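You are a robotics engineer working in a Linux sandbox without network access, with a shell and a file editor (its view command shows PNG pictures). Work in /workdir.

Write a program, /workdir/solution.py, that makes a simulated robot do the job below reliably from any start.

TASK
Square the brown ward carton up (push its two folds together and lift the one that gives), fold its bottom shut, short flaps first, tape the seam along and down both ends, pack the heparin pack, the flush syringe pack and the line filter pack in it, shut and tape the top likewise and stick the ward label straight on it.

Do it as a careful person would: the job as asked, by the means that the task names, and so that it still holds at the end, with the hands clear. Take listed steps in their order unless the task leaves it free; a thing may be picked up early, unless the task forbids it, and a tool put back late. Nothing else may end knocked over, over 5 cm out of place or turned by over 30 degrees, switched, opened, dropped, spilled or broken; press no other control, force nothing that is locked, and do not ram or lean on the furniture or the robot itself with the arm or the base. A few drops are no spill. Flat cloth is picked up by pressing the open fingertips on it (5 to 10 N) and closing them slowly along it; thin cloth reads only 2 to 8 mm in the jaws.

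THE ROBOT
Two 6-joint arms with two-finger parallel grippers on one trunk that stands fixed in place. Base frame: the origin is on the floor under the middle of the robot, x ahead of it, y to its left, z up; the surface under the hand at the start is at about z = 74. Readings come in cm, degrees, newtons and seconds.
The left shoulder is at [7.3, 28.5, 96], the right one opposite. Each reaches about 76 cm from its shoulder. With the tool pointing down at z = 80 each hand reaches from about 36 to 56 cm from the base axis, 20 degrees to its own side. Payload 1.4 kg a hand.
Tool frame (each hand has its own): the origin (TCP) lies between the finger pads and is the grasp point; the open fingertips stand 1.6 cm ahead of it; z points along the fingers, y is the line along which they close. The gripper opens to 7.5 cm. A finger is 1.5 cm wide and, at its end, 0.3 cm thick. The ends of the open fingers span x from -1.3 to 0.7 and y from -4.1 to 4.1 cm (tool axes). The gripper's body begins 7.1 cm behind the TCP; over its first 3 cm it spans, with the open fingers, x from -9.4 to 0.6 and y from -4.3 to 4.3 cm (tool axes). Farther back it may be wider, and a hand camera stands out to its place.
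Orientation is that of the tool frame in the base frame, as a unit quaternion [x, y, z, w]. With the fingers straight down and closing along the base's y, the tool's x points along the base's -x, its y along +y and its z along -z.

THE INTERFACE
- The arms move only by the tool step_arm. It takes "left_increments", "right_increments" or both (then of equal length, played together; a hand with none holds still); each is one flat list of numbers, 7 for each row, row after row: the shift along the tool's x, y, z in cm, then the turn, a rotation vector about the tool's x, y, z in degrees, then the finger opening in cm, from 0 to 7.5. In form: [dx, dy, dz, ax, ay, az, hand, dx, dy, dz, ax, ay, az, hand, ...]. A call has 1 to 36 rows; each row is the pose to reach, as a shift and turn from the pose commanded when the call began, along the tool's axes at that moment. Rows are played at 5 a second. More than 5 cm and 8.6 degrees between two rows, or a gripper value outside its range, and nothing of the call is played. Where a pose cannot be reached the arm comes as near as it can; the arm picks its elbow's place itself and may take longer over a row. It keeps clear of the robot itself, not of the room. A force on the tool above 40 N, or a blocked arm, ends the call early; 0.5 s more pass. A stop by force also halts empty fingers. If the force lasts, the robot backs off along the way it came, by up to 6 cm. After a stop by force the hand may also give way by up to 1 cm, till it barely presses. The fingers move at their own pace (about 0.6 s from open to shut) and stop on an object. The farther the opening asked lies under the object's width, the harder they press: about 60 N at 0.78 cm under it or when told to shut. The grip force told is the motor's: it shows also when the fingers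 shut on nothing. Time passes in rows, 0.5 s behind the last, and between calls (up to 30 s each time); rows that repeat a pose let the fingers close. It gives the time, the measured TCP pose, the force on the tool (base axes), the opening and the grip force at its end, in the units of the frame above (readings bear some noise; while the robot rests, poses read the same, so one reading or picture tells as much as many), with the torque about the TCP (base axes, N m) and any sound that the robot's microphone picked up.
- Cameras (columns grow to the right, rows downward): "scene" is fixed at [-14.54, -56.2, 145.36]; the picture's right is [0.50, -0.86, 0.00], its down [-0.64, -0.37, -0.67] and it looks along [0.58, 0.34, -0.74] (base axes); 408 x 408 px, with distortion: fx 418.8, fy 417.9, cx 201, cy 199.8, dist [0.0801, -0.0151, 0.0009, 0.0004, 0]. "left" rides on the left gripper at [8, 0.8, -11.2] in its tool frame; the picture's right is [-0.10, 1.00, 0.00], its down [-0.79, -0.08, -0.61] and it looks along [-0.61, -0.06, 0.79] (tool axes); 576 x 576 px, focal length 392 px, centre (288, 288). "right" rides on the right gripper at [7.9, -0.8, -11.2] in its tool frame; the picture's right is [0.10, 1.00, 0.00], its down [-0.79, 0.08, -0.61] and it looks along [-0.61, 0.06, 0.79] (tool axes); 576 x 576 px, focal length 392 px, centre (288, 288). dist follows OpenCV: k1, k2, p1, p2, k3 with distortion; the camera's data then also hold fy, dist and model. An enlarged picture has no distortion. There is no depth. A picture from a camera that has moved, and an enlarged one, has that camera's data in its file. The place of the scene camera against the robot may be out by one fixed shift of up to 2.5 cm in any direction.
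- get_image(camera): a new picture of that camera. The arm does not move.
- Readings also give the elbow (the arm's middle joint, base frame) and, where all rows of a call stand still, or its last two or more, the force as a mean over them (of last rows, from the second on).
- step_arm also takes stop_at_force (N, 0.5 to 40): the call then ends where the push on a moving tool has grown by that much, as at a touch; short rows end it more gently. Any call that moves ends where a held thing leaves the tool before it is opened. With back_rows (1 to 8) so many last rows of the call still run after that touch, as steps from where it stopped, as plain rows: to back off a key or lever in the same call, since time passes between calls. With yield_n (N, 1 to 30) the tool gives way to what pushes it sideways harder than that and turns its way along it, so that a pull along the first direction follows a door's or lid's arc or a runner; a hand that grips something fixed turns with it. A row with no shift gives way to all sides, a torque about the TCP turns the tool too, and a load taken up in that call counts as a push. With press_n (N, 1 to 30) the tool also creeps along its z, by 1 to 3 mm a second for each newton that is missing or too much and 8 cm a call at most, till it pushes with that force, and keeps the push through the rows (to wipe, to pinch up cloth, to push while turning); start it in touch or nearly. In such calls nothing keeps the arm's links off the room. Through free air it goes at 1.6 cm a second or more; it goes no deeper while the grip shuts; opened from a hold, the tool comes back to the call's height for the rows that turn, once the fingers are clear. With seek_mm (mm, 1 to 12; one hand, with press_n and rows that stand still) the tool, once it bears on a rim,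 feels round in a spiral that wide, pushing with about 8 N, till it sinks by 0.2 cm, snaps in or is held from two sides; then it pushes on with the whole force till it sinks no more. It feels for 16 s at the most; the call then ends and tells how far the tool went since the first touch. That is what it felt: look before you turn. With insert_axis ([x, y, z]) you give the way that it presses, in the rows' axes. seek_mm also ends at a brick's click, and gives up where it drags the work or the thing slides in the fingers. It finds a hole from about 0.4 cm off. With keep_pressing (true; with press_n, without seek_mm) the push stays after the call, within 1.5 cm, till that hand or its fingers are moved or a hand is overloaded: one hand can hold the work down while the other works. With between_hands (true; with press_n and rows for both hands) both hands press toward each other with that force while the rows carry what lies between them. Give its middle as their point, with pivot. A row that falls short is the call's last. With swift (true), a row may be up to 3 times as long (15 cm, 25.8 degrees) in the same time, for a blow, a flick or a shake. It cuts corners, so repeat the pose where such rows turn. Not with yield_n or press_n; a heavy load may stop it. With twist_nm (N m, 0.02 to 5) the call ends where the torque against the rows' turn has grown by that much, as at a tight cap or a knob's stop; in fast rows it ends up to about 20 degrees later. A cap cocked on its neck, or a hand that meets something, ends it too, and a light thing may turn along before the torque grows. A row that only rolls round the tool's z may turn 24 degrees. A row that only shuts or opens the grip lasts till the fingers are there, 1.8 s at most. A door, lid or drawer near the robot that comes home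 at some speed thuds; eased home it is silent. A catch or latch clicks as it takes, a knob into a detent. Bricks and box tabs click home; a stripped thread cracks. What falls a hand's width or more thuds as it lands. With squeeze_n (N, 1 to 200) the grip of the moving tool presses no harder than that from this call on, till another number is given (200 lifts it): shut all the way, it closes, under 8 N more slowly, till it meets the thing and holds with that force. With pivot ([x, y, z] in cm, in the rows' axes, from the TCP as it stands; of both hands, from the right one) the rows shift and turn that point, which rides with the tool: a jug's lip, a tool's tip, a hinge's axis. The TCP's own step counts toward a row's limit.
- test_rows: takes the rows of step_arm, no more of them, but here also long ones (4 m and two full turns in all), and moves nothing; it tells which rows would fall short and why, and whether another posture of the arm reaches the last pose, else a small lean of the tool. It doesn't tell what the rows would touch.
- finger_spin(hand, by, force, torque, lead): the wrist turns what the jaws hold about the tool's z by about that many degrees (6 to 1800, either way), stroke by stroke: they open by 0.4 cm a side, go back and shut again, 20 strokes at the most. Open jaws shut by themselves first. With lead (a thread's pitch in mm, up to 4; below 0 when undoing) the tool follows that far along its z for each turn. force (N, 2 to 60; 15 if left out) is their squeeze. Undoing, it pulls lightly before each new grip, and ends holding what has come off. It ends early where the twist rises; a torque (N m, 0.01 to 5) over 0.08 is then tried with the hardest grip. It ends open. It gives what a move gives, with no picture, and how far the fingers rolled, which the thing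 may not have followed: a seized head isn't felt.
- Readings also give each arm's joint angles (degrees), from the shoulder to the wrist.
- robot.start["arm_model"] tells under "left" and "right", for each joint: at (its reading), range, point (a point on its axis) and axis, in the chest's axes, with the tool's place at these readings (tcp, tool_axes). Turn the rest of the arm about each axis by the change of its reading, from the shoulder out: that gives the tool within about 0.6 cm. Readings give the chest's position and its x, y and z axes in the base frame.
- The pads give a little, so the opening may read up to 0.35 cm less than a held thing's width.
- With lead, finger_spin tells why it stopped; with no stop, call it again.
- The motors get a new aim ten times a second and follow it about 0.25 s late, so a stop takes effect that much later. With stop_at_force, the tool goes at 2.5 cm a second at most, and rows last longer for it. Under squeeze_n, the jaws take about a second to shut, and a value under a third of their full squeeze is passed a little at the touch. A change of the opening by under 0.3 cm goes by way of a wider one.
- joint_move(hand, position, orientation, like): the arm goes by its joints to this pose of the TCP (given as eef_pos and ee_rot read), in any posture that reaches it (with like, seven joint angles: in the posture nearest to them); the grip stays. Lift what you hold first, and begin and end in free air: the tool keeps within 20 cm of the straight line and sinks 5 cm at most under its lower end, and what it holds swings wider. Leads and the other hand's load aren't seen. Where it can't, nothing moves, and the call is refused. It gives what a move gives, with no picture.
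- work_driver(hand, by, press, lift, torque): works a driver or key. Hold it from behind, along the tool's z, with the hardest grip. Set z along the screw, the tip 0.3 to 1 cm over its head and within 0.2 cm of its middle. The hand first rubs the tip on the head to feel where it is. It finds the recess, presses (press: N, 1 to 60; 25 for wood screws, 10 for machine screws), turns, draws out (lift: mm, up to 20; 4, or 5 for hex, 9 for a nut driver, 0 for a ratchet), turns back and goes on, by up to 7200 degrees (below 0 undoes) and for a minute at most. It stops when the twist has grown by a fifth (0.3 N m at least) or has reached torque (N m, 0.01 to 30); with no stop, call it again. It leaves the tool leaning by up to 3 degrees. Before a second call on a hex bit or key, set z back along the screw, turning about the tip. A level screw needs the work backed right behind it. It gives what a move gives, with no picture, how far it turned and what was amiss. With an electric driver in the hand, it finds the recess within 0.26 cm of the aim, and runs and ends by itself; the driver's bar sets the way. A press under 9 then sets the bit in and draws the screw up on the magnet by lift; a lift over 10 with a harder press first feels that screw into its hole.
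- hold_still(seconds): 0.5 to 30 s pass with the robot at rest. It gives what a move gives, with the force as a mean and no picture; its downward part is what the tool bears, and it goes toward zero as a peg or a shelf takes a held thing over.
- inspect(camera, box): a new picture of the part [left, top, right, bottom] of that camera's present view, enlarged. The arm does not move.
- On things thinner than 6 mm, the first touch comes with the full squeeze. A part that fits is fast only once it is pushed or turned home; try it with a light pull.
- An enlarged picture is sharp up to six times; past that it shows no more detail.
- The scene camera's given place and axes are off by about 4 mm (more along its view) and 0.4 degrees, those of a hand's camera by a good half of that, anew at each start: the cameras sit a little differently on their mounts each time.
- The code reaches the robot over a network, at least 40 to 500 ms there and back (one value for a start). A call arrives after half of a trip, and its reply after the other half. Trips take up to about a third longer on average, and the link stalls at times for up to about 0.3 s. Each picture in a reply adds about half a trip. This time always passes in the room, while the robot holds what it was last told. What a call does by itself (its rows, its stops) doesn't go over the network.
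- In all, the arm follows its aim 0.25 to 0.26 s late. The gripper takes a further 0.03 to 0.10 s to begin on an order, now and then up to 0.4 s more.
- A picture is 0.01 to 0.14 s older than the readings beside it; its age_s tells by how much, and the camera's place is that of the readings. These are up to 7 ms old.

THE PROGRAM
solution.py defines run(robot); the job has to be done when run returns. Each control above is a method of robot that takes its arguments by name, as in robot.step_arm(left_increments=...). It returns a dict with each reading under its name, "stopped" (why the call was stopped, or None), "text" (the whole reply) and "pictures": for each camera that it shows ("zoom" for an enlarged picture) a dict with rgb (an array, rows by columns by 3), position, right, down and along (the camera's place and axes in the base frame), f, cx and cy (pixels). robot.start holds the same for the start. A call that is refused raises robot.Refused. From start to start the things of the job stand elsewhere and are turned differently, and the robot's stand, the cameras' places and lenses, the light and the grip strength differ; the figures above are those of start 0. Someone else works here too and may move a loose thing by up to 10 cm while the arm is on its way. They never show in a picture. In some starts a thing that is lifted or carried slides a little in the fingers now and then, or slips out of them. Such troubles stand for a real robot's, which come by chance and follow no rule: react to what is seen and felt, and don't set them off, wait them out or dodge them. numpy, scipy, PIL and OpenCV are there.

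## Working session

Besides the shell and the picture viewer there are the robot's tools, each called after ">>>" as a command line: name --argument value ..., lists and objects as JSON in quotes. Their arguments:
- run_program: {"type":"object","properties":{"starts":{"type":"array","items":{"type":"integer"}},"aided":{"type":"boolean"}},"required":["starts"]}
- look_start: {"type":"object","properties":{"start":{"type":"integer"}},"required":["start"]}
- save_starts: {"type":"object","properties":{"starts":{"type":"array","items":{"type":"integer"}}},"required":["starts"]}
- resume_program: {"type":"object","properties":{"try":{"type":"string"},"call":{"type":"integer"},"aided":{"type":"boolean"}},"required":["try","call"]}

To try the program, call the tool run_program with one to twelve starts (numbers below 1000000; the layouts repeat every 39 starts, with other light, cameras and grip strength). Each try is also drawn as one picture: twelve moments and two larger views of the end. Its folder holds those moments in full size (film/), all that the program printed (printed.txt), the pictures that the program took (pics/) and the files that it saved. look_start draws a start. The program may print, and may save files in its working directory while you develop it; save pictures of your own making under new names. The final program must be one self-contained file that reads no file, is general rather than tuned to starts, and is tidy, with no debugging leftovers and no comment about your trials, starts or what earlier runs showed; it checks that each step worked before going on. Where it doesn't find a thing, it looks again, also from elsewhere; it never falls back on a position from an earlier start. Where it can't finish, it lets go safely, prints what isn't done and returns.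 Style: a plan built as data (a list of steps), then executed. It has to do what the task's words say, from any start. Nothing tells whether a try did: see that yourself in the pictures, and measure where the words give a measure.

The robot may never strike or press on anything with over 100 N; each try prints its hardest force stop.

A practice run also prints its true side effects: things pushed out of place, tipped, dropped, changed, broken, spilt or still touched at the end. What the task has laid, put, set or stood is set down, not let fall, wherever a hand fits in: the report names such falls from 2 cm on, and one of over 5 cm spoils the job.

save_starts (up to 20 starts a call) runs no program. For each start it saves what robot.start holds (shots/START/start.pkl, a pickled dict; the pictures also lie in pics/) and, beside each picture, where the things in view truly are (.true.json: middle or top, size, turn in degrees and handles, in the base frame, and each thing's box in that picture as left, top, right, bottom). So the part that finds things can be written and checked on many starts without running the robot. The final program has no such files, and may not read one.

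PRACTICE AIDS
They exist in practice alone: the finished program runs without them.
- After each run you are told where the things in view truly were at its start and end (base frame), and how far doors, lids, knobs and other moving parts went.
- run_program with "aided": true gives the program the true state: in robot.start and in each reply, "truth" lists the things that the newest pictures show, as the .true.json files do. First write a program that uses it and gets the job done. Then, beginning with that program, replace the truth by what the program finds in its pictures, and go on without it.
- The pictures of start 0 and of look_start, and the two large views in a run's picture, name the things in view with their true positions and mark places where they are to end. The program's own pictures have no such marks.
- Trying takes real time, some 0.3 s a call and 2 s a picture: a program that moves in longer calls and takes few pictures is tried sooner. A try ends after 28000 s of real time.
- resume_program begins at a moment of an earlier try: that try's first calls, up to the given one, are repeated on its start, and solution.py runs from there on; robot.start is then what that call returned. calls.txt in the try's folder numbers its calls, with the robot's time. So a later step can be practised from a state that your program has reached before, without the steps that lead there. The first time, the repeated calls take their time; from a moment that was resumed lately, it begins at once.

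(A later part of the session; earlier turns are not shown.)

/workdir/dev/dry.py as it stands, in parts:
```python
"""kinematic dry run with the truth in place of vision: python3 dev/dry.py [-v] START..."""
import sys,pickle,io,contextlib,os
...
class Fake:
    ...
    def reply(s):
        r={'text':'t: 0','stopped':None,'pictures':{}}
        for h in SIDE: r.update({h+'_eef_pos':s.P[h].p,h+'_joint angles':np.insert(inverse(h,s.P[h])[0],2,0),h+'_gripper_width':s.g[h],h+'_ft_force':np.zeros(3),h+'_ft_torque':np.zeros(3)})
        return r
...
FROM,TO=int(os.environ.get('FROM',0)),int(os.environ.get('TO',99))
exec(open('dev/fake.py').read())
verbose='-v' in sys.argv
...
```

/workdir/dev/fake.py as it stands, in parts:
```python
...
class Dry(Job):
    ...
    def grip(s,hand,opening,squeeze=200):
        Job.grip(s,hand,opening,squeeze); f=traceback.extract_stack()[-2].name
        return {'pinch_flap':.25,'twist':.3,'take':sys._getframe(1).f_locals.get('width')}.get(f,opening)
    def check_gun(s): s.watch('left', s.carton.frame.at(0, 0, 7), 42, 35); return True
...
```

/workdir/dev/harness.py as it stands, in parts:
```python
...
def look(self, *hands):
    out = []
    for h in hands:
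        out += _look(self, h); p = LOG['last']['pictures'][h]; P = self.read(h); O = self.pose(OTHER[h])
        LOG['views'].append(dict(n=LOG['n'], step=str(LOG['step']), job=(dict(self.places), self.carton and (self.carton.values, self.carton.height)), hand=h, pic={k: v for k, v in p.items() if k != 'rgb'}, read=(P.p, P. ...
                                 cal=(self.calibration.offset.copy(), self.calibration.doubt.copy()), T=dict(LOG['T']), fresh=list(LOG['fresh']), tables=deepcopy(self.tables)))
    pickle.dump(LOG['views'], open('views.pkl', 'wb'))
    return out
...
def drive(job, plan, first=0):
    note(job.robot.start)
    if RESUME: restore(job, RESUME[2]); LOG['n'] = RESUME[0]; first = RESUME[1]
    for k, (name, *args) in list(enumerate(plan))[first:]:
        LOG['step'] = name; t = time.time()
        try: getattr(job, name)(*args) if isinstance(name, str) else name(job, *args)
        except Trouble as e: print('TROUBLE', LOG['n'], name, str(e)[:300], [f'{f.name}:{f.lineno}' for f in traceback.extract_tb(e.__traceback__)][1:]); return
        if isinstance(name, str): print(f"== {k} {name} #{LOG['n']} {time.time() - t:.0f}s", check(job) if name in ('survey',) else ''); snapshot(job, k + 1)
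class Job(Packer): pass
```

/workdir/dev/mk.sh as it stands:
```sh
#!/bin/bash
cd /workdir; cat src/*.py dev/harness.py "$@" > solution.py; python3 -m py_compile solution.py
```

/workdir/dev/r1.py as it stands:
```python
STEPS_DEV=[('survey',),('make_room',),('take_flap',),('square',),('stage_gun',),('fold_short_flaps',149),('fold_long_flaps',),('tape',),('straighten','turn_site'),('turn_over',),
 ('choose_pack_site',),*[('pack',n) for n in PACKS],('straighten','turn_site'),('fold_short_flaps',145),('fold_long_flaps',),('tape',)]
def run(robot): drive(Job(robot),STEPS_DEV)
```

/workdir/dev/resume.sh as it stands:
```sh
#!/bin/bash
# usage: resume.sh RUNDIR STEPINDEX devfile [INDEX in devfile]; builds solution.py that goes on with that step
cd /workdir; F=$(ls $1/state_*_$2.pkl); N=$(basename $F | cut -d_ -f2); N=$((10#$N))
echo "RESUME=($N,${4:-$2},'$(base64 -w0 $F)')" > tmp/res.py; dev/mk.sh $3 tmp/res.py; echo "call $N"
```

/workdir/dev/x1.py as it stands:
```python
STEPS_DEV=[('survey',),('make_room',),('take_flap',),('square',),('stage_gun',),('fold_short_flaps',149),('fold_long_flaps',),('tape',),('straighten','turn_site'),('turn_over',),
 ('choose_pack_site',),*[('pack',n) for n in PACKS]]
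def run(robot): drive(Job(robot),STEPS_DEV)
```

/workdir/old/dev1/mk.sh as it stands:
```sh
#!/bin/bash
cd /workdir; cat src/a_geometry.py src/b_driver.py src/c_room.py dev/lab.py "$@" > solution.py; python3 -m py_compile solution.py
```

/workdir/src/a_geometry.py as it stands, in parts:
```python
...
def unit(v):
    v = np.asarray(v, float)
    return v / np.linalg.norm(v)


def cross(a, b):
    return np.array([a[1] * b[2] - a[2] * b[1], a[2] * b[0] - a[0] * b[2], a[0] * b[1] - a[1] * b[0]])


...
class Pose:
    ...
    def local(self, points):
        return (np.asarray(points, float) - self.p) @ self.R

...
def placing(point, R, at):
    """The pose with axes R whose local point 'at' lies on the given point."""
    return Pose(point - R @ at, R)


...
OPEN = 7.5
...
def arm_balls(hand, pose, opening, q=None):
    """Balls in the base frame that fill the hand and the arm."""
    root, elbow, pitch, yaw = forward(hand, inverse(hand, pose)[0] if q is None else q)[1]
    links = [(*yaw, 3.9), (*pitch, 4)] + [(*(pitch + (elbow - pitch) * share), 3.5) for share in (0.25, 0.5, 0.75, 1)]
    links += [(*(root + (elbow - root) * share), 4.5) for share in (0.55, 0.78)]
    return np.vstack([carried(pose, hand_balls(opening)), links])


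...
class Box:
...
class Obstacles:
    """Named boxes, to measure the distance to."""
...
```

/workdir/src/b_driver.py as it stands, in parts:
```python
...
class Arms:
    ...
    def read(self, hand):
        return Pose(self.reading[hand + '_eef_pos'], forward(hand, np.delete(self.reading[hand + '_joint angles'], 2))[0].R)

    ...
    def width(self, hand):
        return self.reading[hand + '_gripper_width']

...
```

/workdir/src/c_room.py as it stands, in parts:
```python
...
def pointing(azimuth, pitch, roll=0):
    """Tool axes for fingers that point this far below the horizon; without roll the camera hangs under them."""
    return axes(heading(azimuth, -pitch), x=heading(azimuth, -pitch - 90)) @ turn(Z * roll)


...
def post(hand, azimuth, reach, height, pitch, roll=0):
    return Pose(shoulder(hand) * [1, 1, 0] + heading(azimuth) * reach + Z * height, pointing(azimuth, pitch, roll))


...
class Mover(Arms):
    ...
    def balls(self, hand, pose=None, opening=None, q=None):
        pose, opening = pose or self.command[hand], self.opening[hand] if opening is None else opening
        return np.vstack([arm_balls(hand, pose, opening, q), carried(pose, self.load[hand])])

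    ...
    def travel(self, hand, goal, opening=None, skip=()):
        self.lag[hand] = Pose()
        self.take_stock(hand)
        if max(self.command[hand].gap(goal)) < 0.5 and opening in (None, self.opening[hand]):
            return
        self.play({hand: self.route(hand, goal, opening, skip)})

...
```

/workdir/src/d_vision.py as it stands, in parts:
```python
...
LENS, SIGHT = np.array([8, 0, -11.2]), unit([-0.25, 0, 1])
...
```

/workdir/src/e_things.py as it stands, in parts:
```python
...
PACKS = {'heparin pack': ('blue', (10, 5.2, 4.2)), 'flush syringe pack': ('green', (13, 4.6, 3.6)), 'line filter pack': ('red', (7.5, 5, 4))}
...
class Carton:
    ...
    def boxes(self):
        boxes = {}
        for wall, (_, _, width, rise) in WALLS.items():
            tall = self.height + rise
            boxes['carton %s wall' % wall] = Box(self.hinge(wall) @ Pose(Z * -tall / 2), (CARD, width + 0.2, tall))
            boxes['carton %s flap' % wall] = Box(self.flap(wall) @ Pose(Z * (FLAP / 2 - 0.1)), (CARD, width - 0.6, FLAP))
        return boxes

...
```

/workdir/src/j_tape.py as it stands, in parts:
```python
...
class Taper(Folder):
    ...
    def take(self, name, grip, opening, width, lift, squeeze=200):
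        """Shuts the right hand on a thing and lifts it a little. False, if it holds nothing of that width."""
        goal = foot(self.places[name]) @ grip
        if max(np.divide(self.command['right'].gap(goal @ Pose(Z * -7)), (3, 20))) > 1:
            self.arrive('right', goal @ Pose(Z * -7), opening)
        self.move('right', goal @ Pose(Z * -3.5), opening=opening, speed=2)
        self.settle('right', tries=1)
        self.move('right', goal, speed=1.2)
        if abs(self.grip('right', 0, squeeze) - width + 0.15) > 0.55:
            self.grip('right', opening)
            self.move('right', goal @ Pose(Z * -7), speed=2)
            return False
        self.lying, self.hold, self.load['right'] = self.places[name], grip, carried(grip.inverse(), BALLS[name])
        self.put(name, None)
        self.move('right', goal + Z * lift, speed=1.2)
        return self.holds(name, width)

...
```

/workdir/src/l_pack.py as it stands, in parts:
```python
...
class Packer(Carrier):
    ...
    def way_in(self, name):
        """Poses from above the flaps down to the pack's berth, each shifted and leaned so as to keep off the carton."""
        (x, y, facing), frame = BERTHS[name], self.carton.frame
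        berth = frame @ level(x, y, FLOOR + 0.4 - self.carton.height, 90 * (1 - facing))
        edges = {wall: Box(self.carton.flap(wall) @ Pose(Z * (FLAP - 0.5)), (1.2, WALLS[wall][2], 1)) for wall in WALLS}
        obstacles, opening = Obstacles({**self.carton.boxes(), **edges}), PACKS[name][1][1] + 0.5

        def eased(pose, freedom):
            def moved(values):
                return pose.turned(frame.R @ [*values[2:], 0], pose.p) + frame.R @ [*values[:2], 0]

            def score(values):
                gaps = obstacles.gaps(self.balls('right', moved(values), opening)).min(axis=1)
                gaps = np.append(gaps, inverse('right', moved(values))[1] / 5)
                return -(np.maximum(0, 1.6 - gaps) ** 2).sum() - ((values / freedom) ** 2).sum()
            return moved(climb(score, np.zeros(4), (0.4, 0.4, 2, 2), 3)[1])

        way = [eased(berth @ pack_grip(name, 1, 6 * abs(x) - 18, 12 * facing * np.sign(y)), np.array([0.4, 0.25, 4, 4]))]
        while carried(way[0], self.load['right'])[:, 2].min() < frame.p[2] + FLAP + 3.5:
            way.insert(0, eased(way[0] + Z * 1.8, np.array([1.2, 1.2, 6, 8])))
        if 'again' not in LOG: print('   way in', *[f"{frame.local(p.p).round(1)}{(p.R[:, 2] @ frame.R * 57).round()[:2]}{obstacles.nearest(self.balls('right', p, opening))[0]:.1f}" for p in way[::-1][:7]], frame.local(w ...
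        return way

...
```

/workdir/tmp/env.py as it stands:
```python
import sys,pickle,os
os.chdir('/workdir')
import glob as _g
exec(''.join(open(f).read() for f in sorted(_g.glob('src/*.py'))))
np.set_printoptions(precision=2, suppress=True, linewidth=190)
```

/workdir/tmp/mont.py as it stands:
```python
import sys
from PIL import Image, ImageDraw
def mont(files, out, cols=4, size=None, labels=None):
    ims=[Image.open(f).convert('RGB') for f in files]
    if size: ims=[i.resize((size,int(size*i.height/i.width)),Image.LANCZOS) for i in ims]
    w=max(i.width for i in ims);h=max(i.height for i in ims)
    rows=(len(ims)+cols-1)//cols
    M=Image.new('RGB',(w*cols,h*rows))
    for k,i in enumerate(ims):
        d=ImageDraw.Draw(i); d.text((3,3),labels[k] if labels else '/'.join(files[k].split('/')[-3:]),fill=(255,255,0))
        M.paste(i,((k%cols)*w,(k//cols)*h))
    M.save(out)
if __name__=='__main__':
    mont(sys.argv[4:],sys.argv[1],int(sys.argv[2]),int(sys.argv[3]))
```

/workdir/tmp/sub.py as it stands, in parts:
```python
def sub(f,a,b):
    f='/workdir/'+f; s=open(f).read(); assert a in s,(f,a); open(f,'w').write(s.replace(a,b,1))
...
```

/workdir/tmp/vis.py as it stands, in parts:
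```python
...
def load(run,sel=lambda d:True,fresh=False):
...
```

>>> resume_program --try "074_start22" --call 276 --aided true

```text
start 22: the program ran to its end; ended at 787 s after 77 calls; force stops 0; side effects: none; picture: runs/078_start22/film.png
truly, at the start (base frame, cm): brown ward carton middle [51.3, -27.7, 74.2], turned -133.0 degrees; heparin pack middle [60.4, -4.8, 76.1], turned -135.0 degrees; brown ward carton inside top [47.9, -24.5, 81.8], turned -133.0 degrees; flush syringe pack middle [67.6, -9.9, 75.8], turned -116.0 degrees; line filter pack middle [73.7, -28.7, 76.0], turned 63.0 degrees; ward label middle [79.2, -13.8, 81.5], turned -128.0 degrees; brown ward carton back bottom flap middle [34.4, -32.4, 75.1], turned to 0.0 degrees (shut 90.0, open 0.0); brown ward carton back wall middle [41.1, -38.7, 75.1], turned to 178.0 degrees (shut 90.0, open 0.0); brown ward carton front bottom flap middle [44.6, -21.5, 74.2], turned to 0.0 degrees (shut 90.0, open 0.0); brown ward carton left bottom flap middle [47.3, -19.2, 74.8], turned to 0.0 degrees (shut 90.0, open 0.0); red tape gun middle [26.2, -54.9, 76.9], turned -41.0 degrees; brown ward carton back top flap middle [47.7, -44.9, 75.1], turned to 0.0 degrees (shut 90.0, open 0.0); brown ward carton left wall middle [53.7, -25.2, 74.8], turned to 2.0 degrees (shut 90.0, open 0.0); brown ward carton front top flap middle [58.0, -34.0, 74.2], turned to 0.0 degrees (shut 90.0, open 0.0); brown ward carton left top flap middle [60.1, -31.1, 74.8], turned to 0.0 degrees (shut 90.0, open 0.0)
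truly, at the end (base frame, cm): brown ward carton middle [47.5, -26.8, 79.5], turned -86.0 degrees; heparin pack middle [60.9, -2.1, 76.1], turned -131.0 degrees; flush syringe pack middle [67.6, -9.9, 75.8], turned -116.0 degrees; line filter pack middle [73.7, -28.7, 76.0], turned 63.0 degrees; ward label middle [79.2, -13.8, 81.5], turned -128.0 degrees; brown ward carton left wall middle [39.0, -16.5, 79.5], turned to 87.4 degrees (shut 90.0, open 0.0); brown ward carton left top flap middle [39.0, -16.5, 88.2], turned to -0.8 degrees (shut 90.0, open 0.0); brown ward carton left bottom flap middle [39.4, -20.3, 74.6], turned to 89.9 degrees (shut 90.0, open 0.0); brown ward carton front top flap middle [47.5, -26.8, 88.6], turned to 0.4 degrees (shut 90.0, open 0.0); brown ward carton front bottom flap middle [43.7, -27.1, 74.2], turned to 90.2 degrees (shut 90.0, open 0.0); label feeder middle [81.2, -15.4, 77.7], turned -128.0 degrees; brown ward carton back bottom flap middle [36.0, -28.3, 74.2], turned to 90.1 degrees (shut 90.0, open 0.0); brown ward carton back wall middle [32.2, -28.6, 79.5], turned to 92.6 degrees (shut 90.0, open 0.0); brown ward carton back top flap middle [32.3, -28.6, 88.6], turned to 0.9 degrees (shut 90.0, open 0.0); brown ward carton right bottom flap middle [40.3, -35.0, 74.8], turned to 92.8 degrees (shut 90.0, open 0.0); brown ward carton right wall middle [40.7, -38.8, 79.5], turned to 87.4 degrees (shut 90.0, open 0.0)
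truly, parts that move: brown ward carton back bottom flap turns from 90 (shut) to 0 (open) degrees: 0 at the start, 0 to 90.4 on the way, 90.1 at the end; brown ward carton back wall turns from 90 (shut) to 0 (open) degrees: 178 at the start, 92.6 to 178 on the way, 92.6 at the end; brown ward carton front bottom flap turns from 90 (shut) to 0 (open) degrees: 0 at the start, 0 to 90.4 on the way, 90.2 at the end; brown ward carton left bottom flap turns from 90 (shut) to 0 (open) degrees: 0 at the start, 0 to 90.8 on the way, 89.9 at the end; brown ward carton back top flap turns from 90 (shut) to 0 (open) degrees: 0 at the start, 0 to 0.9 on the way, 0.9 at the end; brown ward carton left wall turns from 90 (shut) to 0 (open) degrees: 2 at the start, 2 to 87.4 on the way, 87.4 at the end; brown ward carton front top flap turns from 90 (shut) to 0 (open) degrees: 0 at the start, -0.9 to 0.4 on the way, 0.4 at the end; brown ward carton left top flap turns from 90 (shut) to 0 (open) degrees: 0 at the start, -0.8 to 0 on the way, -0.8 at the end
   pack site [ 40.  -28.5  96. ] 1.4
== 10 choose_pack_site #276 0s 
   clamp left [-0.84  0.   -0.54] [ 0.54 -0.   -0.84]
   clamp right [ 0.7  -0.31 -0.64] [-0.19  0.79 -0.59]
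#281 carried l[39.0, -16.5, 79.5] r[40.7, -38.8, 79.5] b[32.2, -28.6, 79.5] [47.5, -26.8, 79.5] -86.0 90 bbf=90 btf=1 fbf=90 lbf=90 ltf=-1 lw=87 rbf=93 rtf=1 rw=87
   carton [ 39.7 -27.9  94.5   2.6   0.1  -2.    2.2   2.6] 210 0.95 ('miss', array([-0.2, -0.2,  0.2]), 'bbf=90 fbf=90 lbf=90 lw=87 rbf=93 rw=87')
   slide heparin pack right [60.53 -5.35] [60.53 -2.35] 0 room 3.5
   touch 0.2 -0.11   touch 0.6 -0.04   grip heparin pack [60.84 -2.69 45.32] -1 24 18 1.3
   grip heparin pack [60.61 -2.46 46.12] -1 24 18 1.4
   grip heparin pack [60.62 -2.26 46.38] -1 24 18 1.5
   grip heparin pack [60.86 -2.16 46.75] -1 24 18 1.5
   grip heparin pack [60.9  -2.06 47.42] -1 24 18 1.4
   grip heparin pack [61.04 -2.07 47.93] -1 24 18 1.2
TROUBLE 353 pack the heparin pack could not be taken ['pack:2089', 'fetch_pack:2028']
```

```bash
cd /workdir; ls runs/078_start22/pics | tail -12; grep -n "" runs/078_start22/calls.txt | sed -n 300,312p | cut -c1-260; F=$(ls runs/078_start22/pics/*right.png | tail -2); python3 tmp/mont.py tmp/m.png 2 576 $F
```

```text
351_right.json
351_right.png
362_right.json
362_right.png
371_right.json
371_right.png
381_right.json
381_right.png
391_right.json
391_right.png
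401_right.json
401_right.png
300:300 712.1 s step_arm
301:301 713.0 s step_arm
302:302 714.6 s step_arm
303:303 717.5 s step_arm
304:304 719.3 s step_arm
305:305 720.9 s step_arm
306:306 722.0 s step_arm
307:307 723.3 s step_arm
308:308 724.3 s step_arm
309:309 724.6 s get_image
310:310 726.4 s step_arm
311:311 727.3 s step_arm
312:312 728.7 s step_arm
```

View /workdir/tmp/m.png

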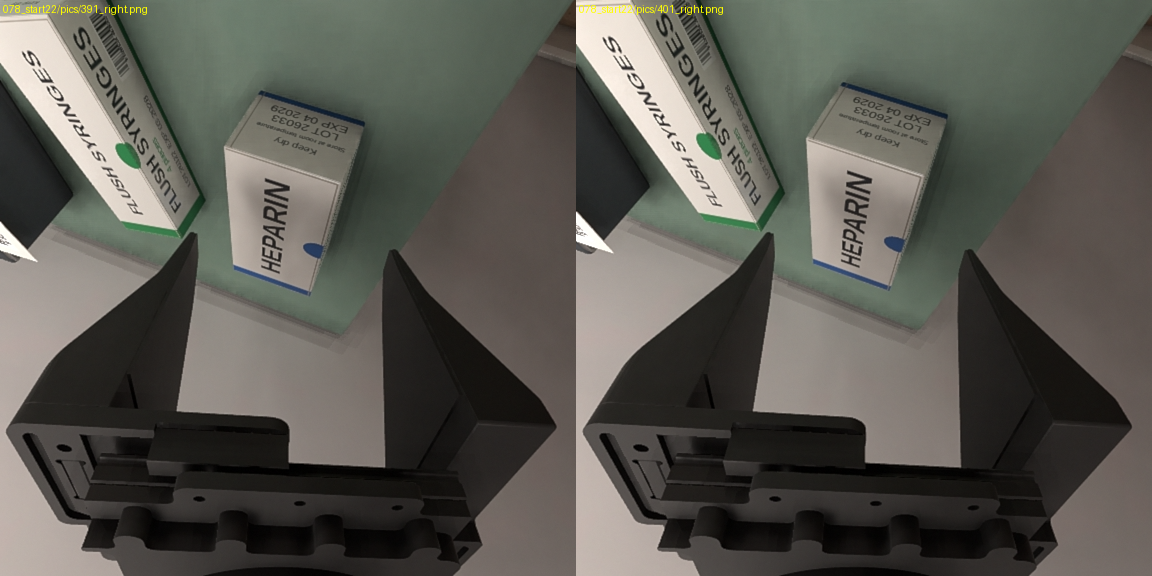

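```bash
cd /workdir; cat > tmp/e1.py <<'EOF'
from sub import *
sub('src/j_tape.py',"""        if abs(self.grip('right', 0, squeeze) - width + 0.15) > 0.55:
""","""        more = self.grip('right', 0, squeeze) - width
        print('   take', name, round(more, 2))  #dev
        if not -0.7 < more < 0.4 + 3 * abs(grip.R[2, 1]):
""")
sub('src/c_room.py',"""        return np.vstack([arm_balls(hand, pose, opening, q), carried""","""        opening = self.width(hand) if len(self.load[hand]) else opening
        return np.vstack([arm_balls(hand, pose, opening, q), carried""")
sub('src/l_pack.py',"""        obstacles, opening = Obstacles({**self.carton.boxes(), **edges}), PACKS[name][1][1] + 0.5
""","""        obstacles = Obstacles({**self.carton.boxes(), **edges})
""")
sub('src/l_pack.py',"moved(values), opening))","moved(values)))")
sub('src/l_pack.py',"self.balls('right', p, opening)","self.balls('right', p)")
sub('dev/fake.py',"""return {'pinch_flap':.25,""","""w=sys._getframe(1).f_locals.get('width')
        if f=='take' and not opening: s.robot.floor=w; s.reading['right_gripper_width']=w
        elif hand=='right': s.robot.floor=0
        return {'pinch_flap':.25,""")
sub('dev/dry.py',"h+'_gripper_width':s.g[h]","h+'_gripper_width':max(s.g[h],getattr(s,'floor',0)*(h=='right')*(len(s.job.load[h])>0))")
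EOF
PYTHONPATH=tmp python3 tmp/e1.py; dev/mk.sh dev/r1.py;  FROM=10 TO=15 python3 dev/dry.py 24 | cut -c1-200; dev/resume.sh runs/074_start22 12 dev/x1.py 10
```

```text
24 [ 41. -24. 124.] 77 0 8s 0  lower:2077 r table -0.1
call 276
```

>>> resume_program --try "074_start22" --call 276 --aided true

```text
start 22: the program ran to its end; ended at 1012 s after 221 calls; force stops 0; side effects: none; picture: runs/079_start22/film.png
truly, at the start (base frame, cm): brown ward carton middle [51.3, -27.7, 74.2], turned -133.0 degrees; heparin pack middle [60.4, -4.8, 76.1], turned -135.0 degrees; brown ward carton inside top [47.9, -24.5, 81.8], turned -133.0 degrees; flush syringe pack middle [67.6, -9.9, 75.8], turned -116.0 degrees; line filter pack middle [73.7, -28.7, 76.0], turned 63.0 degrees; ward label middle [79.2, -13.8, 81.5], turned -128.0 degrees; brown ward carton back bottom flap middle [34.4, -32.4, 75.1], turned to 0.0 degrees (shut 90.0, open 0.0); brown ward carton back wall middle [41.1, -38.7, 75.1], turned to 178.0 degrees (shut 90.0, open 0.0); brown ward carton front bottom flap middle [44.6, -21.5, 74.2], turned to 0.0 degrees (shut 90.0, open 0.0); brown ward carton left bottom flap middle [47.3, -19.2, 74.8], turned to 0.0 degrees (shut 90.0, open 0.0); red tape gun middle [26.2, -54.9, 76.9], turned -41.0 degrees; brown ward carton back top flap middle [47.7, -44.9, 75.1], turned to 0.0 degrees (shut 90.0, open 0.0); brown ward carton left wall middle [53.7, -25.2, 74.8], turned to 2.0 degrees (shut 90.0, open 0.0); brown ward carton front top flap middle [58.0, -34.0, 74.2], turned to 0.0 degrees (shut 90.0, open 0.0); brown ward carton left top flap middle [60.1, -31.1, 74.8], turned to 0.0 degrees (shut 90.0, open 0.0)
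truly, at the end (base frame, cm): brown ward carton middle [47.4, -26.8, 79.5], turned -86.0 degrees; heparin pack middle [37.1, -24.2, 76.8], turned -82.0 degrees; flush syringe pack middle [61.3, -35.4, 78.3], turned -179.0 degrees; line filter pack middle [67.4, -30.6, 76.0], turned 92.0 degrees; ward label middle [79.2, -13.8, 81.5], turned -128.0 degrees; brown ward carton front top flap middle [47.5, -26.8, 88.6], turned to -1.4 degrees (shut 90.0, open 0.0); brown ward carton right top flap middle [40.6, -38.7, 88.2], turned to 0.9 degrees (shut 90.0, open 0.0); brown ward carton left top flap middle [39.0, -16.4, 88.2], turned to -0.9 degrees (shut 90.0, open 0.0); brown ward carton right wall middle [40.5, -38.8, 79.5], turned to 87.4 degrees (shut 90.0, open 0.0); brown ward carton front bottom flap middle [43.6, -27.0, 74.2], turned to 90.0 degrees (shut 90.0, open 0.0); brown ward carton back top flap middle [32.2, -28.5, 88.6], turned to 0.9 degrees (shut 90.0, open 0.0); brown ward carton left wall middle [39.0, -16.5, 79.5], turned to 87.4 degrees (shut 90.0, open 0.0); brown ward carton right bottom flap middle [40.1, -35.0, 74.5], turned to 89.7 degrees (shut 90.0, open 0.0); brown ward carton left bottom flap middle [39.4, -20.3, 74.5], turned to 89.7 degrees (shut 90.0, open 0.0); brown ward carton back wall middle [32.2, -28.5, 79.5], turned to 92.6 degrees (shut 90.0, open 0.0); label feeder middle [81.2, -15.4, 77.7], turned -128.0 degrees
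truly, parts that move: brown ward carton back bottom flap turns from 90 (shut) to 0 (open) degrees: 0 at the start, 0 to 90.1 on the way, 90 at the end; brown ward carton back wall turns from 90 (shut) to 0 (open) degrees: 178 at the start, 92.6 to 178 on the way, 92.6 at the end; brown ward carton front bottom flap turns from 90 (shut) to 0 (open) degrees: 0 at the start, 0 to 90.2 on the way, 90 at the end; brown ward carton left bottom flap turns from 90 (shut) to 0 (open) degrees: 0 at the start, 0 to 89.9 on the way, 89.7 at the end; brown ward carton back top flap turns from 90 (shut) to 0 (open) degrees: 0 at the start, 0 to 0.9 on the way, 0.9 at the end; brown ward carton left wall turns from 90 (shut) to 0 (open) degrees: 2 at the start, 2 to 87.4 on the way, 87.4 at the end; brown ward carton front top flap turns from 90 (shut) to 0 (open) degrees: 0 at the start, -4 to 0.4 on the way, -1.4 at the end; brown ward carton left top flap turns from 90 (shut) to 0 (open) degrees: 0 at the start, -0.9 to 0 on the way, -0.9 at the end
]  [0.11 0.12 0.  ]  [ 0.07  0.21 -0.01]  [0.12 0.15 0.07]  [0.13 0.24 0.02]  [0.14 0.19 0.12]  [0.11 0.23 0.  ]  [0.48 0.13 0.19]  [ 1.78 -0.11  1.32]   carton [ 39.7 -28.4  93.4   4.6  -2.    3.8   3.8  -1.1] 172 0.51 ('miss', array([-0.2, -0.7, -0.5]), 'bbf=90 fbf=90 lbf=90 lw=87 rw=87')
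   carton [ 39.4 -27.8  93.8   3.6  -0.7  -0.8   5.1   0.3] 214 0.84 ('miss', array([-0.4, -0.2, -0.1]), 'bbf=90 fbf=90 lbf=90 lw=87 rbf=90 rw=87')
  [-0.06 -0.02  0.05]  [-0.07  0.07  0.04]  [-0.04  0.05  0.08]  [-0.07  0.01  0.12]  [-0.03  0.02  0.2 ]  [-0.03  0.06  0.08]  [-0.02  0.04  0.12]  [-0.01  0.11  0.07]  [0.06 0.13 0.17]  [0.16 0.14 0.19]  [0.08 0.12 0.14]  [0.1  0.19 0.14]  [ 1.68 -0.69  1.31]   carton [ 39.6 -28.   93.5   4.4  -1.4   4.    4.9  -1.3] 160 0.54 ('miss', array([-0.3, -0.4, -0.3]), 'bbf=90 fbf=90 lbf=90 lw=87 rw=87')
   carton [ 39.4 -27.8  93.7   3.5  -0.9  -1.1   5.2  -0.1] 217 0.83 ('miss', array([-0.4, -0.2, -0.2]), 'bbf=90 fbf=90 lbf=90 lw=87 rbf=90 rw=87')
  [ 0.05  0.1  -0.02]  [ 0.08  0.22 -0.11]  [ 0.06  0.24 -0.05]  [0.06 0.17 0.03]  [0.13 0.25 0.1 ]  [0.17 0.27 0.1 ]  [0.08 0.33 0.03]  [0.14 0.37 0.02]  [0.18 0.31 0.05]  [ 0.05  0.4  -0.  ]  [0.1  0.27 0.01]  [0.05 0.15 0.05]  [ 0.96 -1.23  1.07]   carton [ 39.6 -28.1  93.7   5.   -1.6   4.    4.9  -1.4] 165 0.56 ('miss', array([-0.3, -0.5, -0.2]), 'bbf=90 fbf=90 lbf=90 lw=87 rw=87')
   carton [ 39.4 -27.7  93.8   3.5  -0.7  -1.1   5.   -0.3] 220 0.85 ('miss', array([-0.4, -0.1, -0.1]), 'bbf=90 fbf=90 lbf=90 lw=87 rbf=90 rw=87')
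  [ 0.02 -0.1  -0.06]  [ 0.08 -0.04 -0.07]  [ 0.06 -0.07 -0.01]  [ 0.09 -0.02  0.05]  [0.1  0.01 0.04]  [0.12 0.04 0.09]  [ 0.14 -0.02  0.01]  [0.16 0.05 0.06]  [0.24 0.06 0.03]  [0.22 0.15 0.02]  [ 0.14  0.09 -0.06]  [ 0.13  0.07 -0.01]  [ 1.14 -1.25  1.09]   packed [(array([-27.2,  -6.9,  -7.1]), np.float64(6.0)), (array([ 5. , -9. , -7.1]), np.float64(4.6))] {'flush syringe pack': (array([ 1.9, -2.7, 14.4]), 2, 24)}
== 12 pack #462 194s 
   slide line filter pack right [ 73.1  -29.14] [ 70.1  -29.14] 0 room 4.0
   touch 0.2 -1.11   touch 0.6 -0.96   touch 1.0 -0.79   touch 1.4 -0.61   touch 1.8 -0.43   touch 2.2 -0.28   slide line filter pack right [ 70.71 -30.35] [ 67.71 -28.85] 0 room 2.2
   touch 0.2 -0.77   touch 0.6 -0.71   grip line filter pack [ 67.95 -28.9   78.3 ] -1 34 18 0.8
TROUBLE 497 pack the right hand does not reach that far ['pack:2092', 'fetch_pack:2027', 'take:1705', 'arrive:588', 'travel:585', 'play:364', 'rows:350', 'for_motors:337']
```

```bash
cd /workdir; head -c 4200 runs/079_start22/printed.txt | sed 's/np.float64//g' | cut -c1-420; ls runs/079_start22/pics | grep png | tr '\n' ' '
```

```text
   pack site [ 40.  -28.5  96. ] 1.4
== 10 choose_pack_site #276 0s 
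   clamp left [-0.84  0.   -0.54] [ 0.54 -0.   -0.84]
   clamp right [ 0.7  -0.31 -0.64] [-0.19  0.79 -0.59]
#281 carried l[38.9, -16.6, 79.5] r[40.6, -38.9, 79.5] b[32.2, -28.6, 79.5] [47.4, -26.8, 79.5] -86.0 90 bbf=90 fbf=90 lbf=90 ltf=-1 lw=87 rbf=93 rtf=1 rw=87
   carton [ 39.6 -27.9  94.6   3.1  -0.   -1.4   1.    1.9] 209 0.96 ('miss', array([-0.1, -0.1,  0.2]), 'bbf=90 fbf=90 lbf=90 lw=87 rbf=93 rw=87')
   slide heparin pack right [60.53 -5.35] [60.53 -2.35] 0 room 3.5
   touch 0.2 -0.06   touch 0.6 -0.03   grip heparin pack [60.94 -2.79 45.57] -1 24 18 1.1
   take heparin pack 0.73
   way in [ 2.6  3.  -6.5][13. 14.]0.0 [ 2.8  2.6 -4.7][16. 15.]-0.4 [ 2.9  2.5 -3. ][14. 15.]-0.4 [ 1.   2.3 -1.2][ 4. 13.]0.3 [0.5 2.2 0.6][ 7. 14.]1.2 [0.5 2.1 2.4][ 7. 14.]1.5 [0.5 2.1 4.2][ 7. 14.]1.7 [ 0.5   2.5  15.05] 6
   carton [ 39.3 -27.8  94.3   2.4  -1.3   0.1   1.    4.1] 153 0.58 ('miss', array([-0.4, -0.1, -0. ]), 'bbf=90 fbf=90 lbf=90 lw=87 rw=87')
   carton [ 39.4 -28.   94.8   2.9  -0.6  -1.    1.7   1.2] 176 0.83 ('miss', array([-0.3, -0.2,  0.4]), 'bbf=90 fbf=90 lbf=90 lw=87 rbf=93 rw=87')
  [-0.01  0.07 -0.01]  [0.07 0.08 0.01]  [0.03 0.05 0.01]  [0.07 0.   0.09]  [0.1  0.06 0.05]  [0.12 0.12 0.03]  [0.19 0.08 0.1 ]  [0.2  0.08 0.11]  [0.2  0.02 0.1 ]  [0.28 0.06 0.08]  [0.08 0.17 0.12]  ! 328 ['the right forearm leant on something, up to 6 N']
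  [ 0.22 -0.33  0.22]  ! 329 ['the right forearm leant on something, up to 20 N']
  [ 0.29 -2.22  0.5 ]  ! 330 ['the right forearm leant on something, up to 24 N']
#331 lowered [ 3.23  0.6  -0.  ] 5.29 l[39.0, -16.1, 79.6] r[40.7, -38.4, 79.6] b[32.3, -28.1, 79.7] [47.5, -26.4, 79.5] -86.0 89 bbf=90 btf=1 fbf=90 ftf=-4 lbf=90 ltf=-1 lw=87 rbf=93 rw=87
  ! 332 ['the right forearm leant on something, up to 24 N']
  ! 333 ['the right forearm leant on something, up to 17 N']
   packed [] {'heparin pack': (array([ 4.8,  1.8, -8. ]), -5, 0)}
== 11 pack #334 91s 
   grip flush syringe pack [ 68.25 -10.25  63.63] -1 34 18 2.1
   take flush syringe pack 0.58
   way in [-1.3 -3.2 -7.1][ -5. -14.]0.4 [-0.7 -2.6 -5.3][  1. -14.]0.2 [ 0.4 -2.4 -3.5][  6. -13.]0.5 [ 1.3 -2.3 -1.7][  5. -13.]1.0 [ 1.5 -2.1  0. ][  4. -13.]1.5 [ 1.5 -2.   1.8][  4. -14.]1.5 [ 1.5 -1.9  3.6][  4. -14.]1.5 [ 1.5  -1.8  18.05] 17
   carton [ 39.7 -27.9  93.9   4.5  -1.7   3.6   1.3  -0.6] 174 0.59 ('miss', array([-0.1, -0.6, -0.2]), 'bbf=90 fbf=90 lbf=90 lw=87 rw=87')
   carton [ 39.4 -27.5  94.2   3.3  -0.9  -0.9   4.1   0.6] 215 0.82 ('miss', array([-0.4, -0.2,  0.2]), 'bbf=90 fbf=90 lbf=90 lw=87 rbf=93 rw=87')
  [-0.03  0.02 -0.12]  [ 0.03  0.14 -0.14]  [0.06 0.1  0.02]  [ 0.09  0.12 -0.03]  [0.1  0.12 0.03]  [0.11 0.12 0.  ]  [ 0.07  0.21 -0.01]  [0.12 0.15 0.07]  [0.13 0.24 0.02]  [0.14 0.19 0.12]  [0.11 0.23 0.  ]  [0.48 0.13 0.19]  [ 1.78 -0.11  1.32]   carton [ 39.7 -28.4  93.4   4.6  -2.    3.8   3.8  -1.1] 172 0.51 ('miss', array([-0.2, -0.7, -0.5]), 'bbf=90 fbf=90 lbf=90 lw=87 rw=87')
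   carton [ 39.4 -27.8  93.8   3.6  -0.7  -0.8   5.1   0.3] 214 0.84 ('miss', array([-0.4, -0.2, -0.1]), 'bbf=90 fbf=90 lbf=90 lw=87 rbf=90 rw=87')
  [-0.06 -0.02  0.05]  [-0.07  0.07  0.04]  [-0.04  0.05  0.08]  [-0.07  0.01  0.12]  [-0.03  0.02  0.2 ]  [-0.03  0.06  0.08]  [-0.02  0.04  0.12]  [-0.01  0.11  0.07]  [0.06 0.13 0.17]  [0.16 0.14 0.19]  [0.08 0.12 0.14]  [0.1  0.19 0.14]  [ 1.68 -0.69  1.31]   carton [ 39.6 -28.   93.5   4.4  -1.4   4.    4.9  -1.3] 160 0.54 ('miss', array([-0.3, -0.4, -0.3]), 'bbf=90 fbf=90 lbf=90 lw=87 rw=87')
   carton [ 39.4 -27.8  93.7   3.5  -0.9  -1.1   5.2  -0.1] 217 0.83 ('miss', array([-0.4, -0.2, -0.2]), 'bbf=90 fbf=90 lbf=90 lw=87 rbf=90 rw=87')
  [ 0.05  0.1  -0.02]  [ 0.08  0.22 -0.11]  [ 0.06  0.24 -0.05]  [0.06 0.17 0.03]  [0.13 0.25 0.1 ]  [0.17 0.27 0.1 ]  [0.08 0.33 0.03]  [0.14 0.37 0.02]  [0.18 0.31 0.05]  [ 0.05  0.4  -0.  ]  [0.1  0.27 0.01]  [0.05 0.15 0.05]  [ 0.96 -1.23  1.07]   carton [ 39.6 -28.1  93.7   5.   -1.6   4.    4.9  -1.4] 165 0.56 ('miss', array([-0.3, -0.5, -0.2]), 'bbf=90 fbf=90 lbf=90 lw=87 rw=87')
   carton [ 39.4 -27.7  93.8   3.5  -0.7  -1.1   5.   -0.3] 220 0.85 ('miss', ar
329_right.png 334_scene.png 336_left.png 338_right.png 342_right.png 348_right.png 352_right.png 361_right.png 363_left.png 364_left.png 367_right.png 386_right.png 389_right.png 393_right.png 400_right.png 402_left.png 403_left.png 410_right.png 434_right.png 435_left.png 436_left.png 443_right.png 466_right.png 468_left.png 469_left.png 473_right.png 494_right.png 495_left.png 496_left.png 500_right.png 521_right.png 526_right.png 528_right.png 541_right.png 545_right.png 552_right.png 555_right.png 557_right.png 
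```

View /workdir/runs/079_start22/film.png

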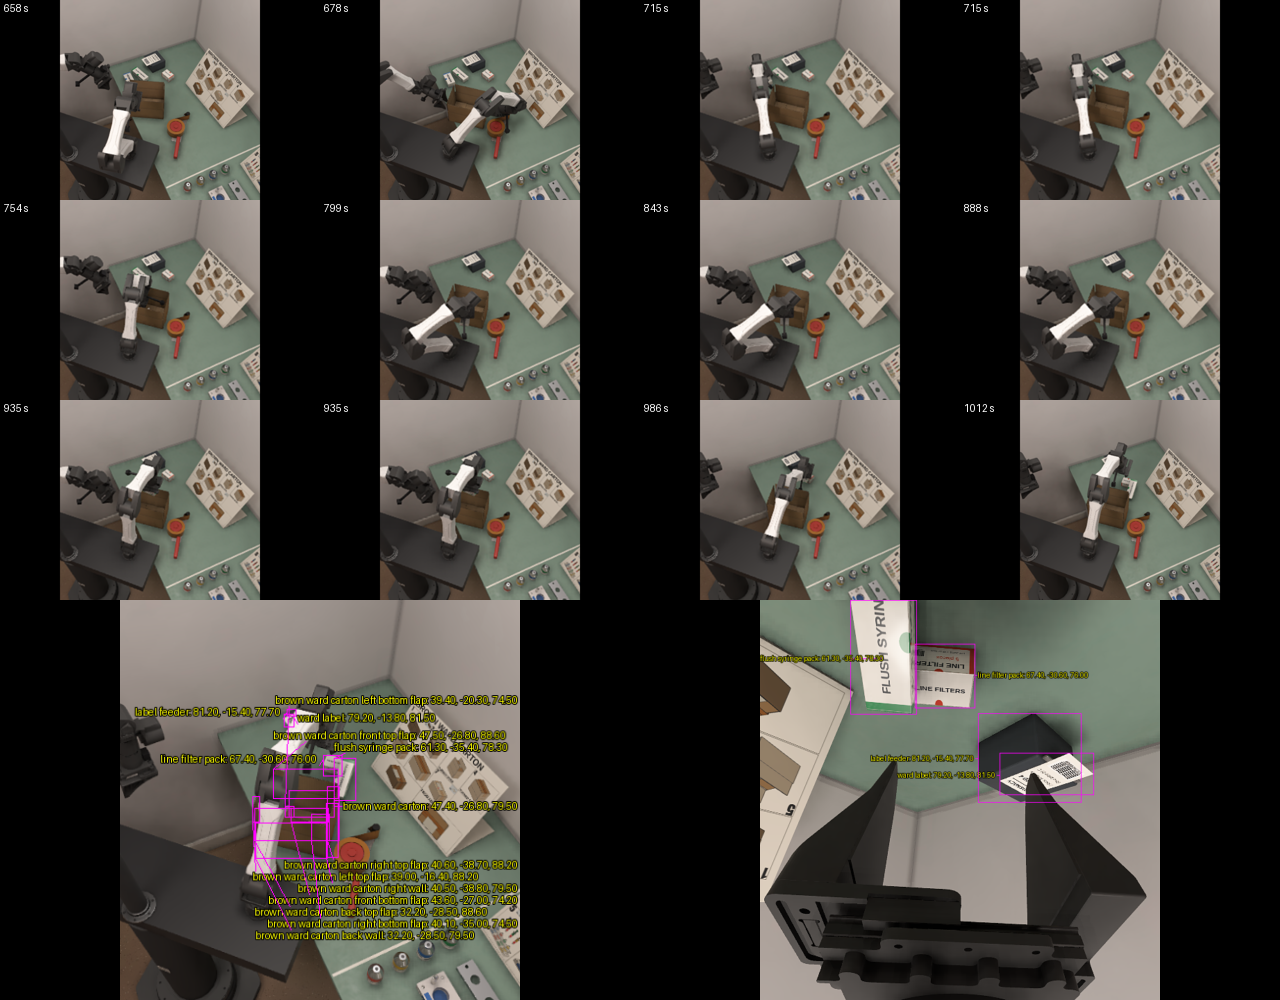

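```bash
cd /workdir; ls runs/079_start22/film; cat tmp/crop.py; python3 - <<'EOF'
from PIL import Image
import glob
F=sorted(glob.glob('/workdir/runs/079_start22/film/*.png')); print(Image.open(F[0]).size)
EOF
python3 tmp/crop.py 3 420 runs/079_start22/pics/334_scene.png:100,100,300,300 runs/079_start22/pics/336_left.png runs/079_start22/pics/363_left.png runs/079_start22/pics/361_right.png runs/079_start22/pics/389_right.png runs/079_start22/pics/402_left.png
```

```text
00_658s.png
01_678s.png
02_715s.png
03_715s.png
04_754s.png
05_799s.png
06_843s.png
07_888s.png
08_935s.png
09_935s.png
10_986s.png
11_1012s.png
import sys
from PIL import Image, ImageDraw
# crop.py cols size file:x0,y0,x1,y1 ...
cols,size=int(sys.argv[1]),int(sys.argv[2]); ims=[]
for a in sys.argv[3:]:
    f,_,b=a.partition(':'); im=Image.open(f).convert('RGB')
    if b: im=im.crop(tuple(map(int,b.split(','))))
    s=size/max(im.size); im=im.resize((int(im.width*s),int(im.height*s)),Image.LANCZOS); ImageDraw.Draw(im).text((3,3),f.split('/')[-1],fill=(255,255,0)); ims.append(im)
M=Image.new('RGB',(size*cols,size*((len(ims)+cols-1)//cols)))
for k,i in enumerate(ims): M.paste(i,((k%cols)*size,(k//cols)*size))
M.save('/workdir/tmp/m.png')
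(640, 400)
```

View /workdir/tmp/m.png

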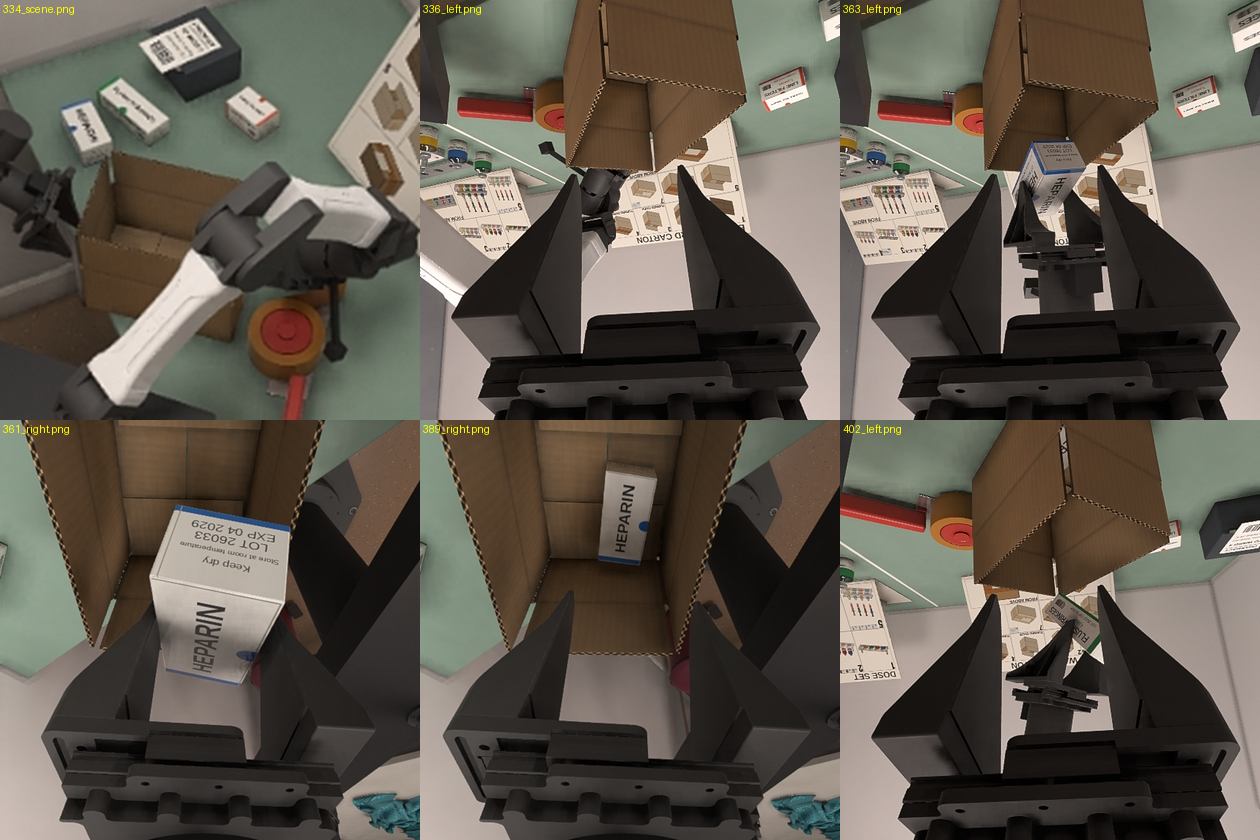

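```bash
cd /workdir; cat tmp/vis.py | head -40; cat > tmp/t.py <<'EOF'
exec(open('/workdir/tmp/env.py').read())
import glob
from PIL import Image
out=[]
for f in sorted(glob.glob('runs/0[5-7]*/views.pkl')):
    for d in pickle.load(open(f,'rb')):
        if len(d['other'])<41: continue
        B=d['other']; yaw,pitch,fore=B[-8,:3],B[-7,:3],B[-6,:3]
        p=d['pic']; C=Pose(p['position'],np.column_stack([p[k] for k in('right','down','along')]))
        L=C.local(yaw); px=288+392*L[:2]/max(L[2],1)
        a=unit(yaw-pitch); n=cross(a,unit(cross(pitch-fore,a)+1e-9)); side=abs(unit(yaw-C.p)@n)
        if L[2]>12 and 90<px[0]<490 and 60<px[1]<190: out.append((round(side,2),round(L[2]),f,d['n'],d['hand'],px.round()))
for o in sorted(out,key=lambda o:o[0])[:8]: print(o)
EOF
python3 tmp/t.py
```

```text
exec(open('/workdir/tmp/env.py').read())
import glob,json
from PIL import Image
def load(run,sel=lambda d:True,fresh=False):
    D=pickle.load(open(run+'/views.pkl','rb')); fs=[f for f in sorted(glob.glob(run+'/pics/*.png')) if '/000_' not in f and ('left' in f or 'right' in f)][-len(D):]
    for d,f in zip(D,fs): d['file']=f
    D=[d for d in D if sel(d)]; V=[]; tables={}; cal=Calibration()
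    for d in D:
        h=d['hand']; fs=[d['file']]
        pic=dict(d['pic'],rgb=np.array(Image.open(fs[0]).convert('RGB')))
        if not fresh: cal=Calibration(); cal.offset,cal.doubt=d['cal']; tables=d['tables']
        v=View(pic,h,Pose(*d['read']),d['width'],d['other'],cal,tables); v.rec=d; v.T=d['T']; v.cal=cal; V.append(v)
    return V
COL=dict(table=(0,160,0),card=(200,140,60),white=(255,255,255),tape=(255,200,0),red=(255,0,0),green=(0,255,200),blue=(0,0,255))
def classes(v):
    im=np.zeros(v.rgb.shape)+90*(1-v.colour['dark'][...,None])
    for k,c in COL.items(): a=v.colour[k][...,None]; im=im*(1-a)+a*np.array(c)
    im[v.open<.5]=(120,0,120); return im.astype(np.uint8)
def overlay(v,parts,marks=True,col=(0,255,255)):
    im=v.rgb.copy()
    for c,b in parts:
        o=v.outline(b.corners())
        if o is not None: cv2.polylines(im,[np.int32(o*16)],True,col,1,cv2.LINE_AA,4)
    if marks:
        for m in edge_marks(v,parts,4): cv2.circle(im,(int(m[5]),int(m[6])),1,(255,0,0) if m[7]==0 else (0,0,255) if m[8] else (255,255,0),-1)
    return im
def sheet(ims,cols=4,size=300,out='tmp/m.png'):
    ims=[cv2.resize(i,(size,size),interpolation=cv2.INTER_AREA) for i in ims]; ims+=[ims[0]*0]*(-len(ims)%cols)
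    Image.fromarray(np.vstack([np.hstack(ims[k:k+cols]) for k in range(0,len(ims),cols)])).save(out)

def truthplace(T,name):
    if name=='flat carton':
        a=np.array(T['left wall']['centre']); k=np.array(T['back wall']['centre']); return np.array([*((a*15+k*22)/37)[:2],bearing(a-k)])
    t=T[{'tape gun':'red tape gun'}.get(name,name)]; return np.array([*t['centre'][:2],t['yaw']])
def miss(T,name,p):
    try: d=np.array(p)-truthplace(T,name)
    except KeyError: return None
    d[2]=wrap(d[2],360 if name in('tape gun','ward label') else 180); return d.round(1)
```

```bash
cd /workdir; cat > dev/x2.py <<'EOF'
def shots(j):
    j.things={'what may stand on the table': Box(Pose([50, 0, 80]), (200, 200, 12))}
    j.travel('right',post('right',0,33,92,90,0),OPEN)
    j.travel('left',placing(np.array([39,-30,103.]),pointing(-72,28),LENS+unit([-.32,0,1])*33),OPEN); j.look('left')
    j.travel('right',post('right',0,33,92,90,90),OPEN); j.look('left')
def run(robot): drive(Job(robot),[(shots,)])
EOF
dev/mk.sh dev/x2.py
```

```text
(no output)
```

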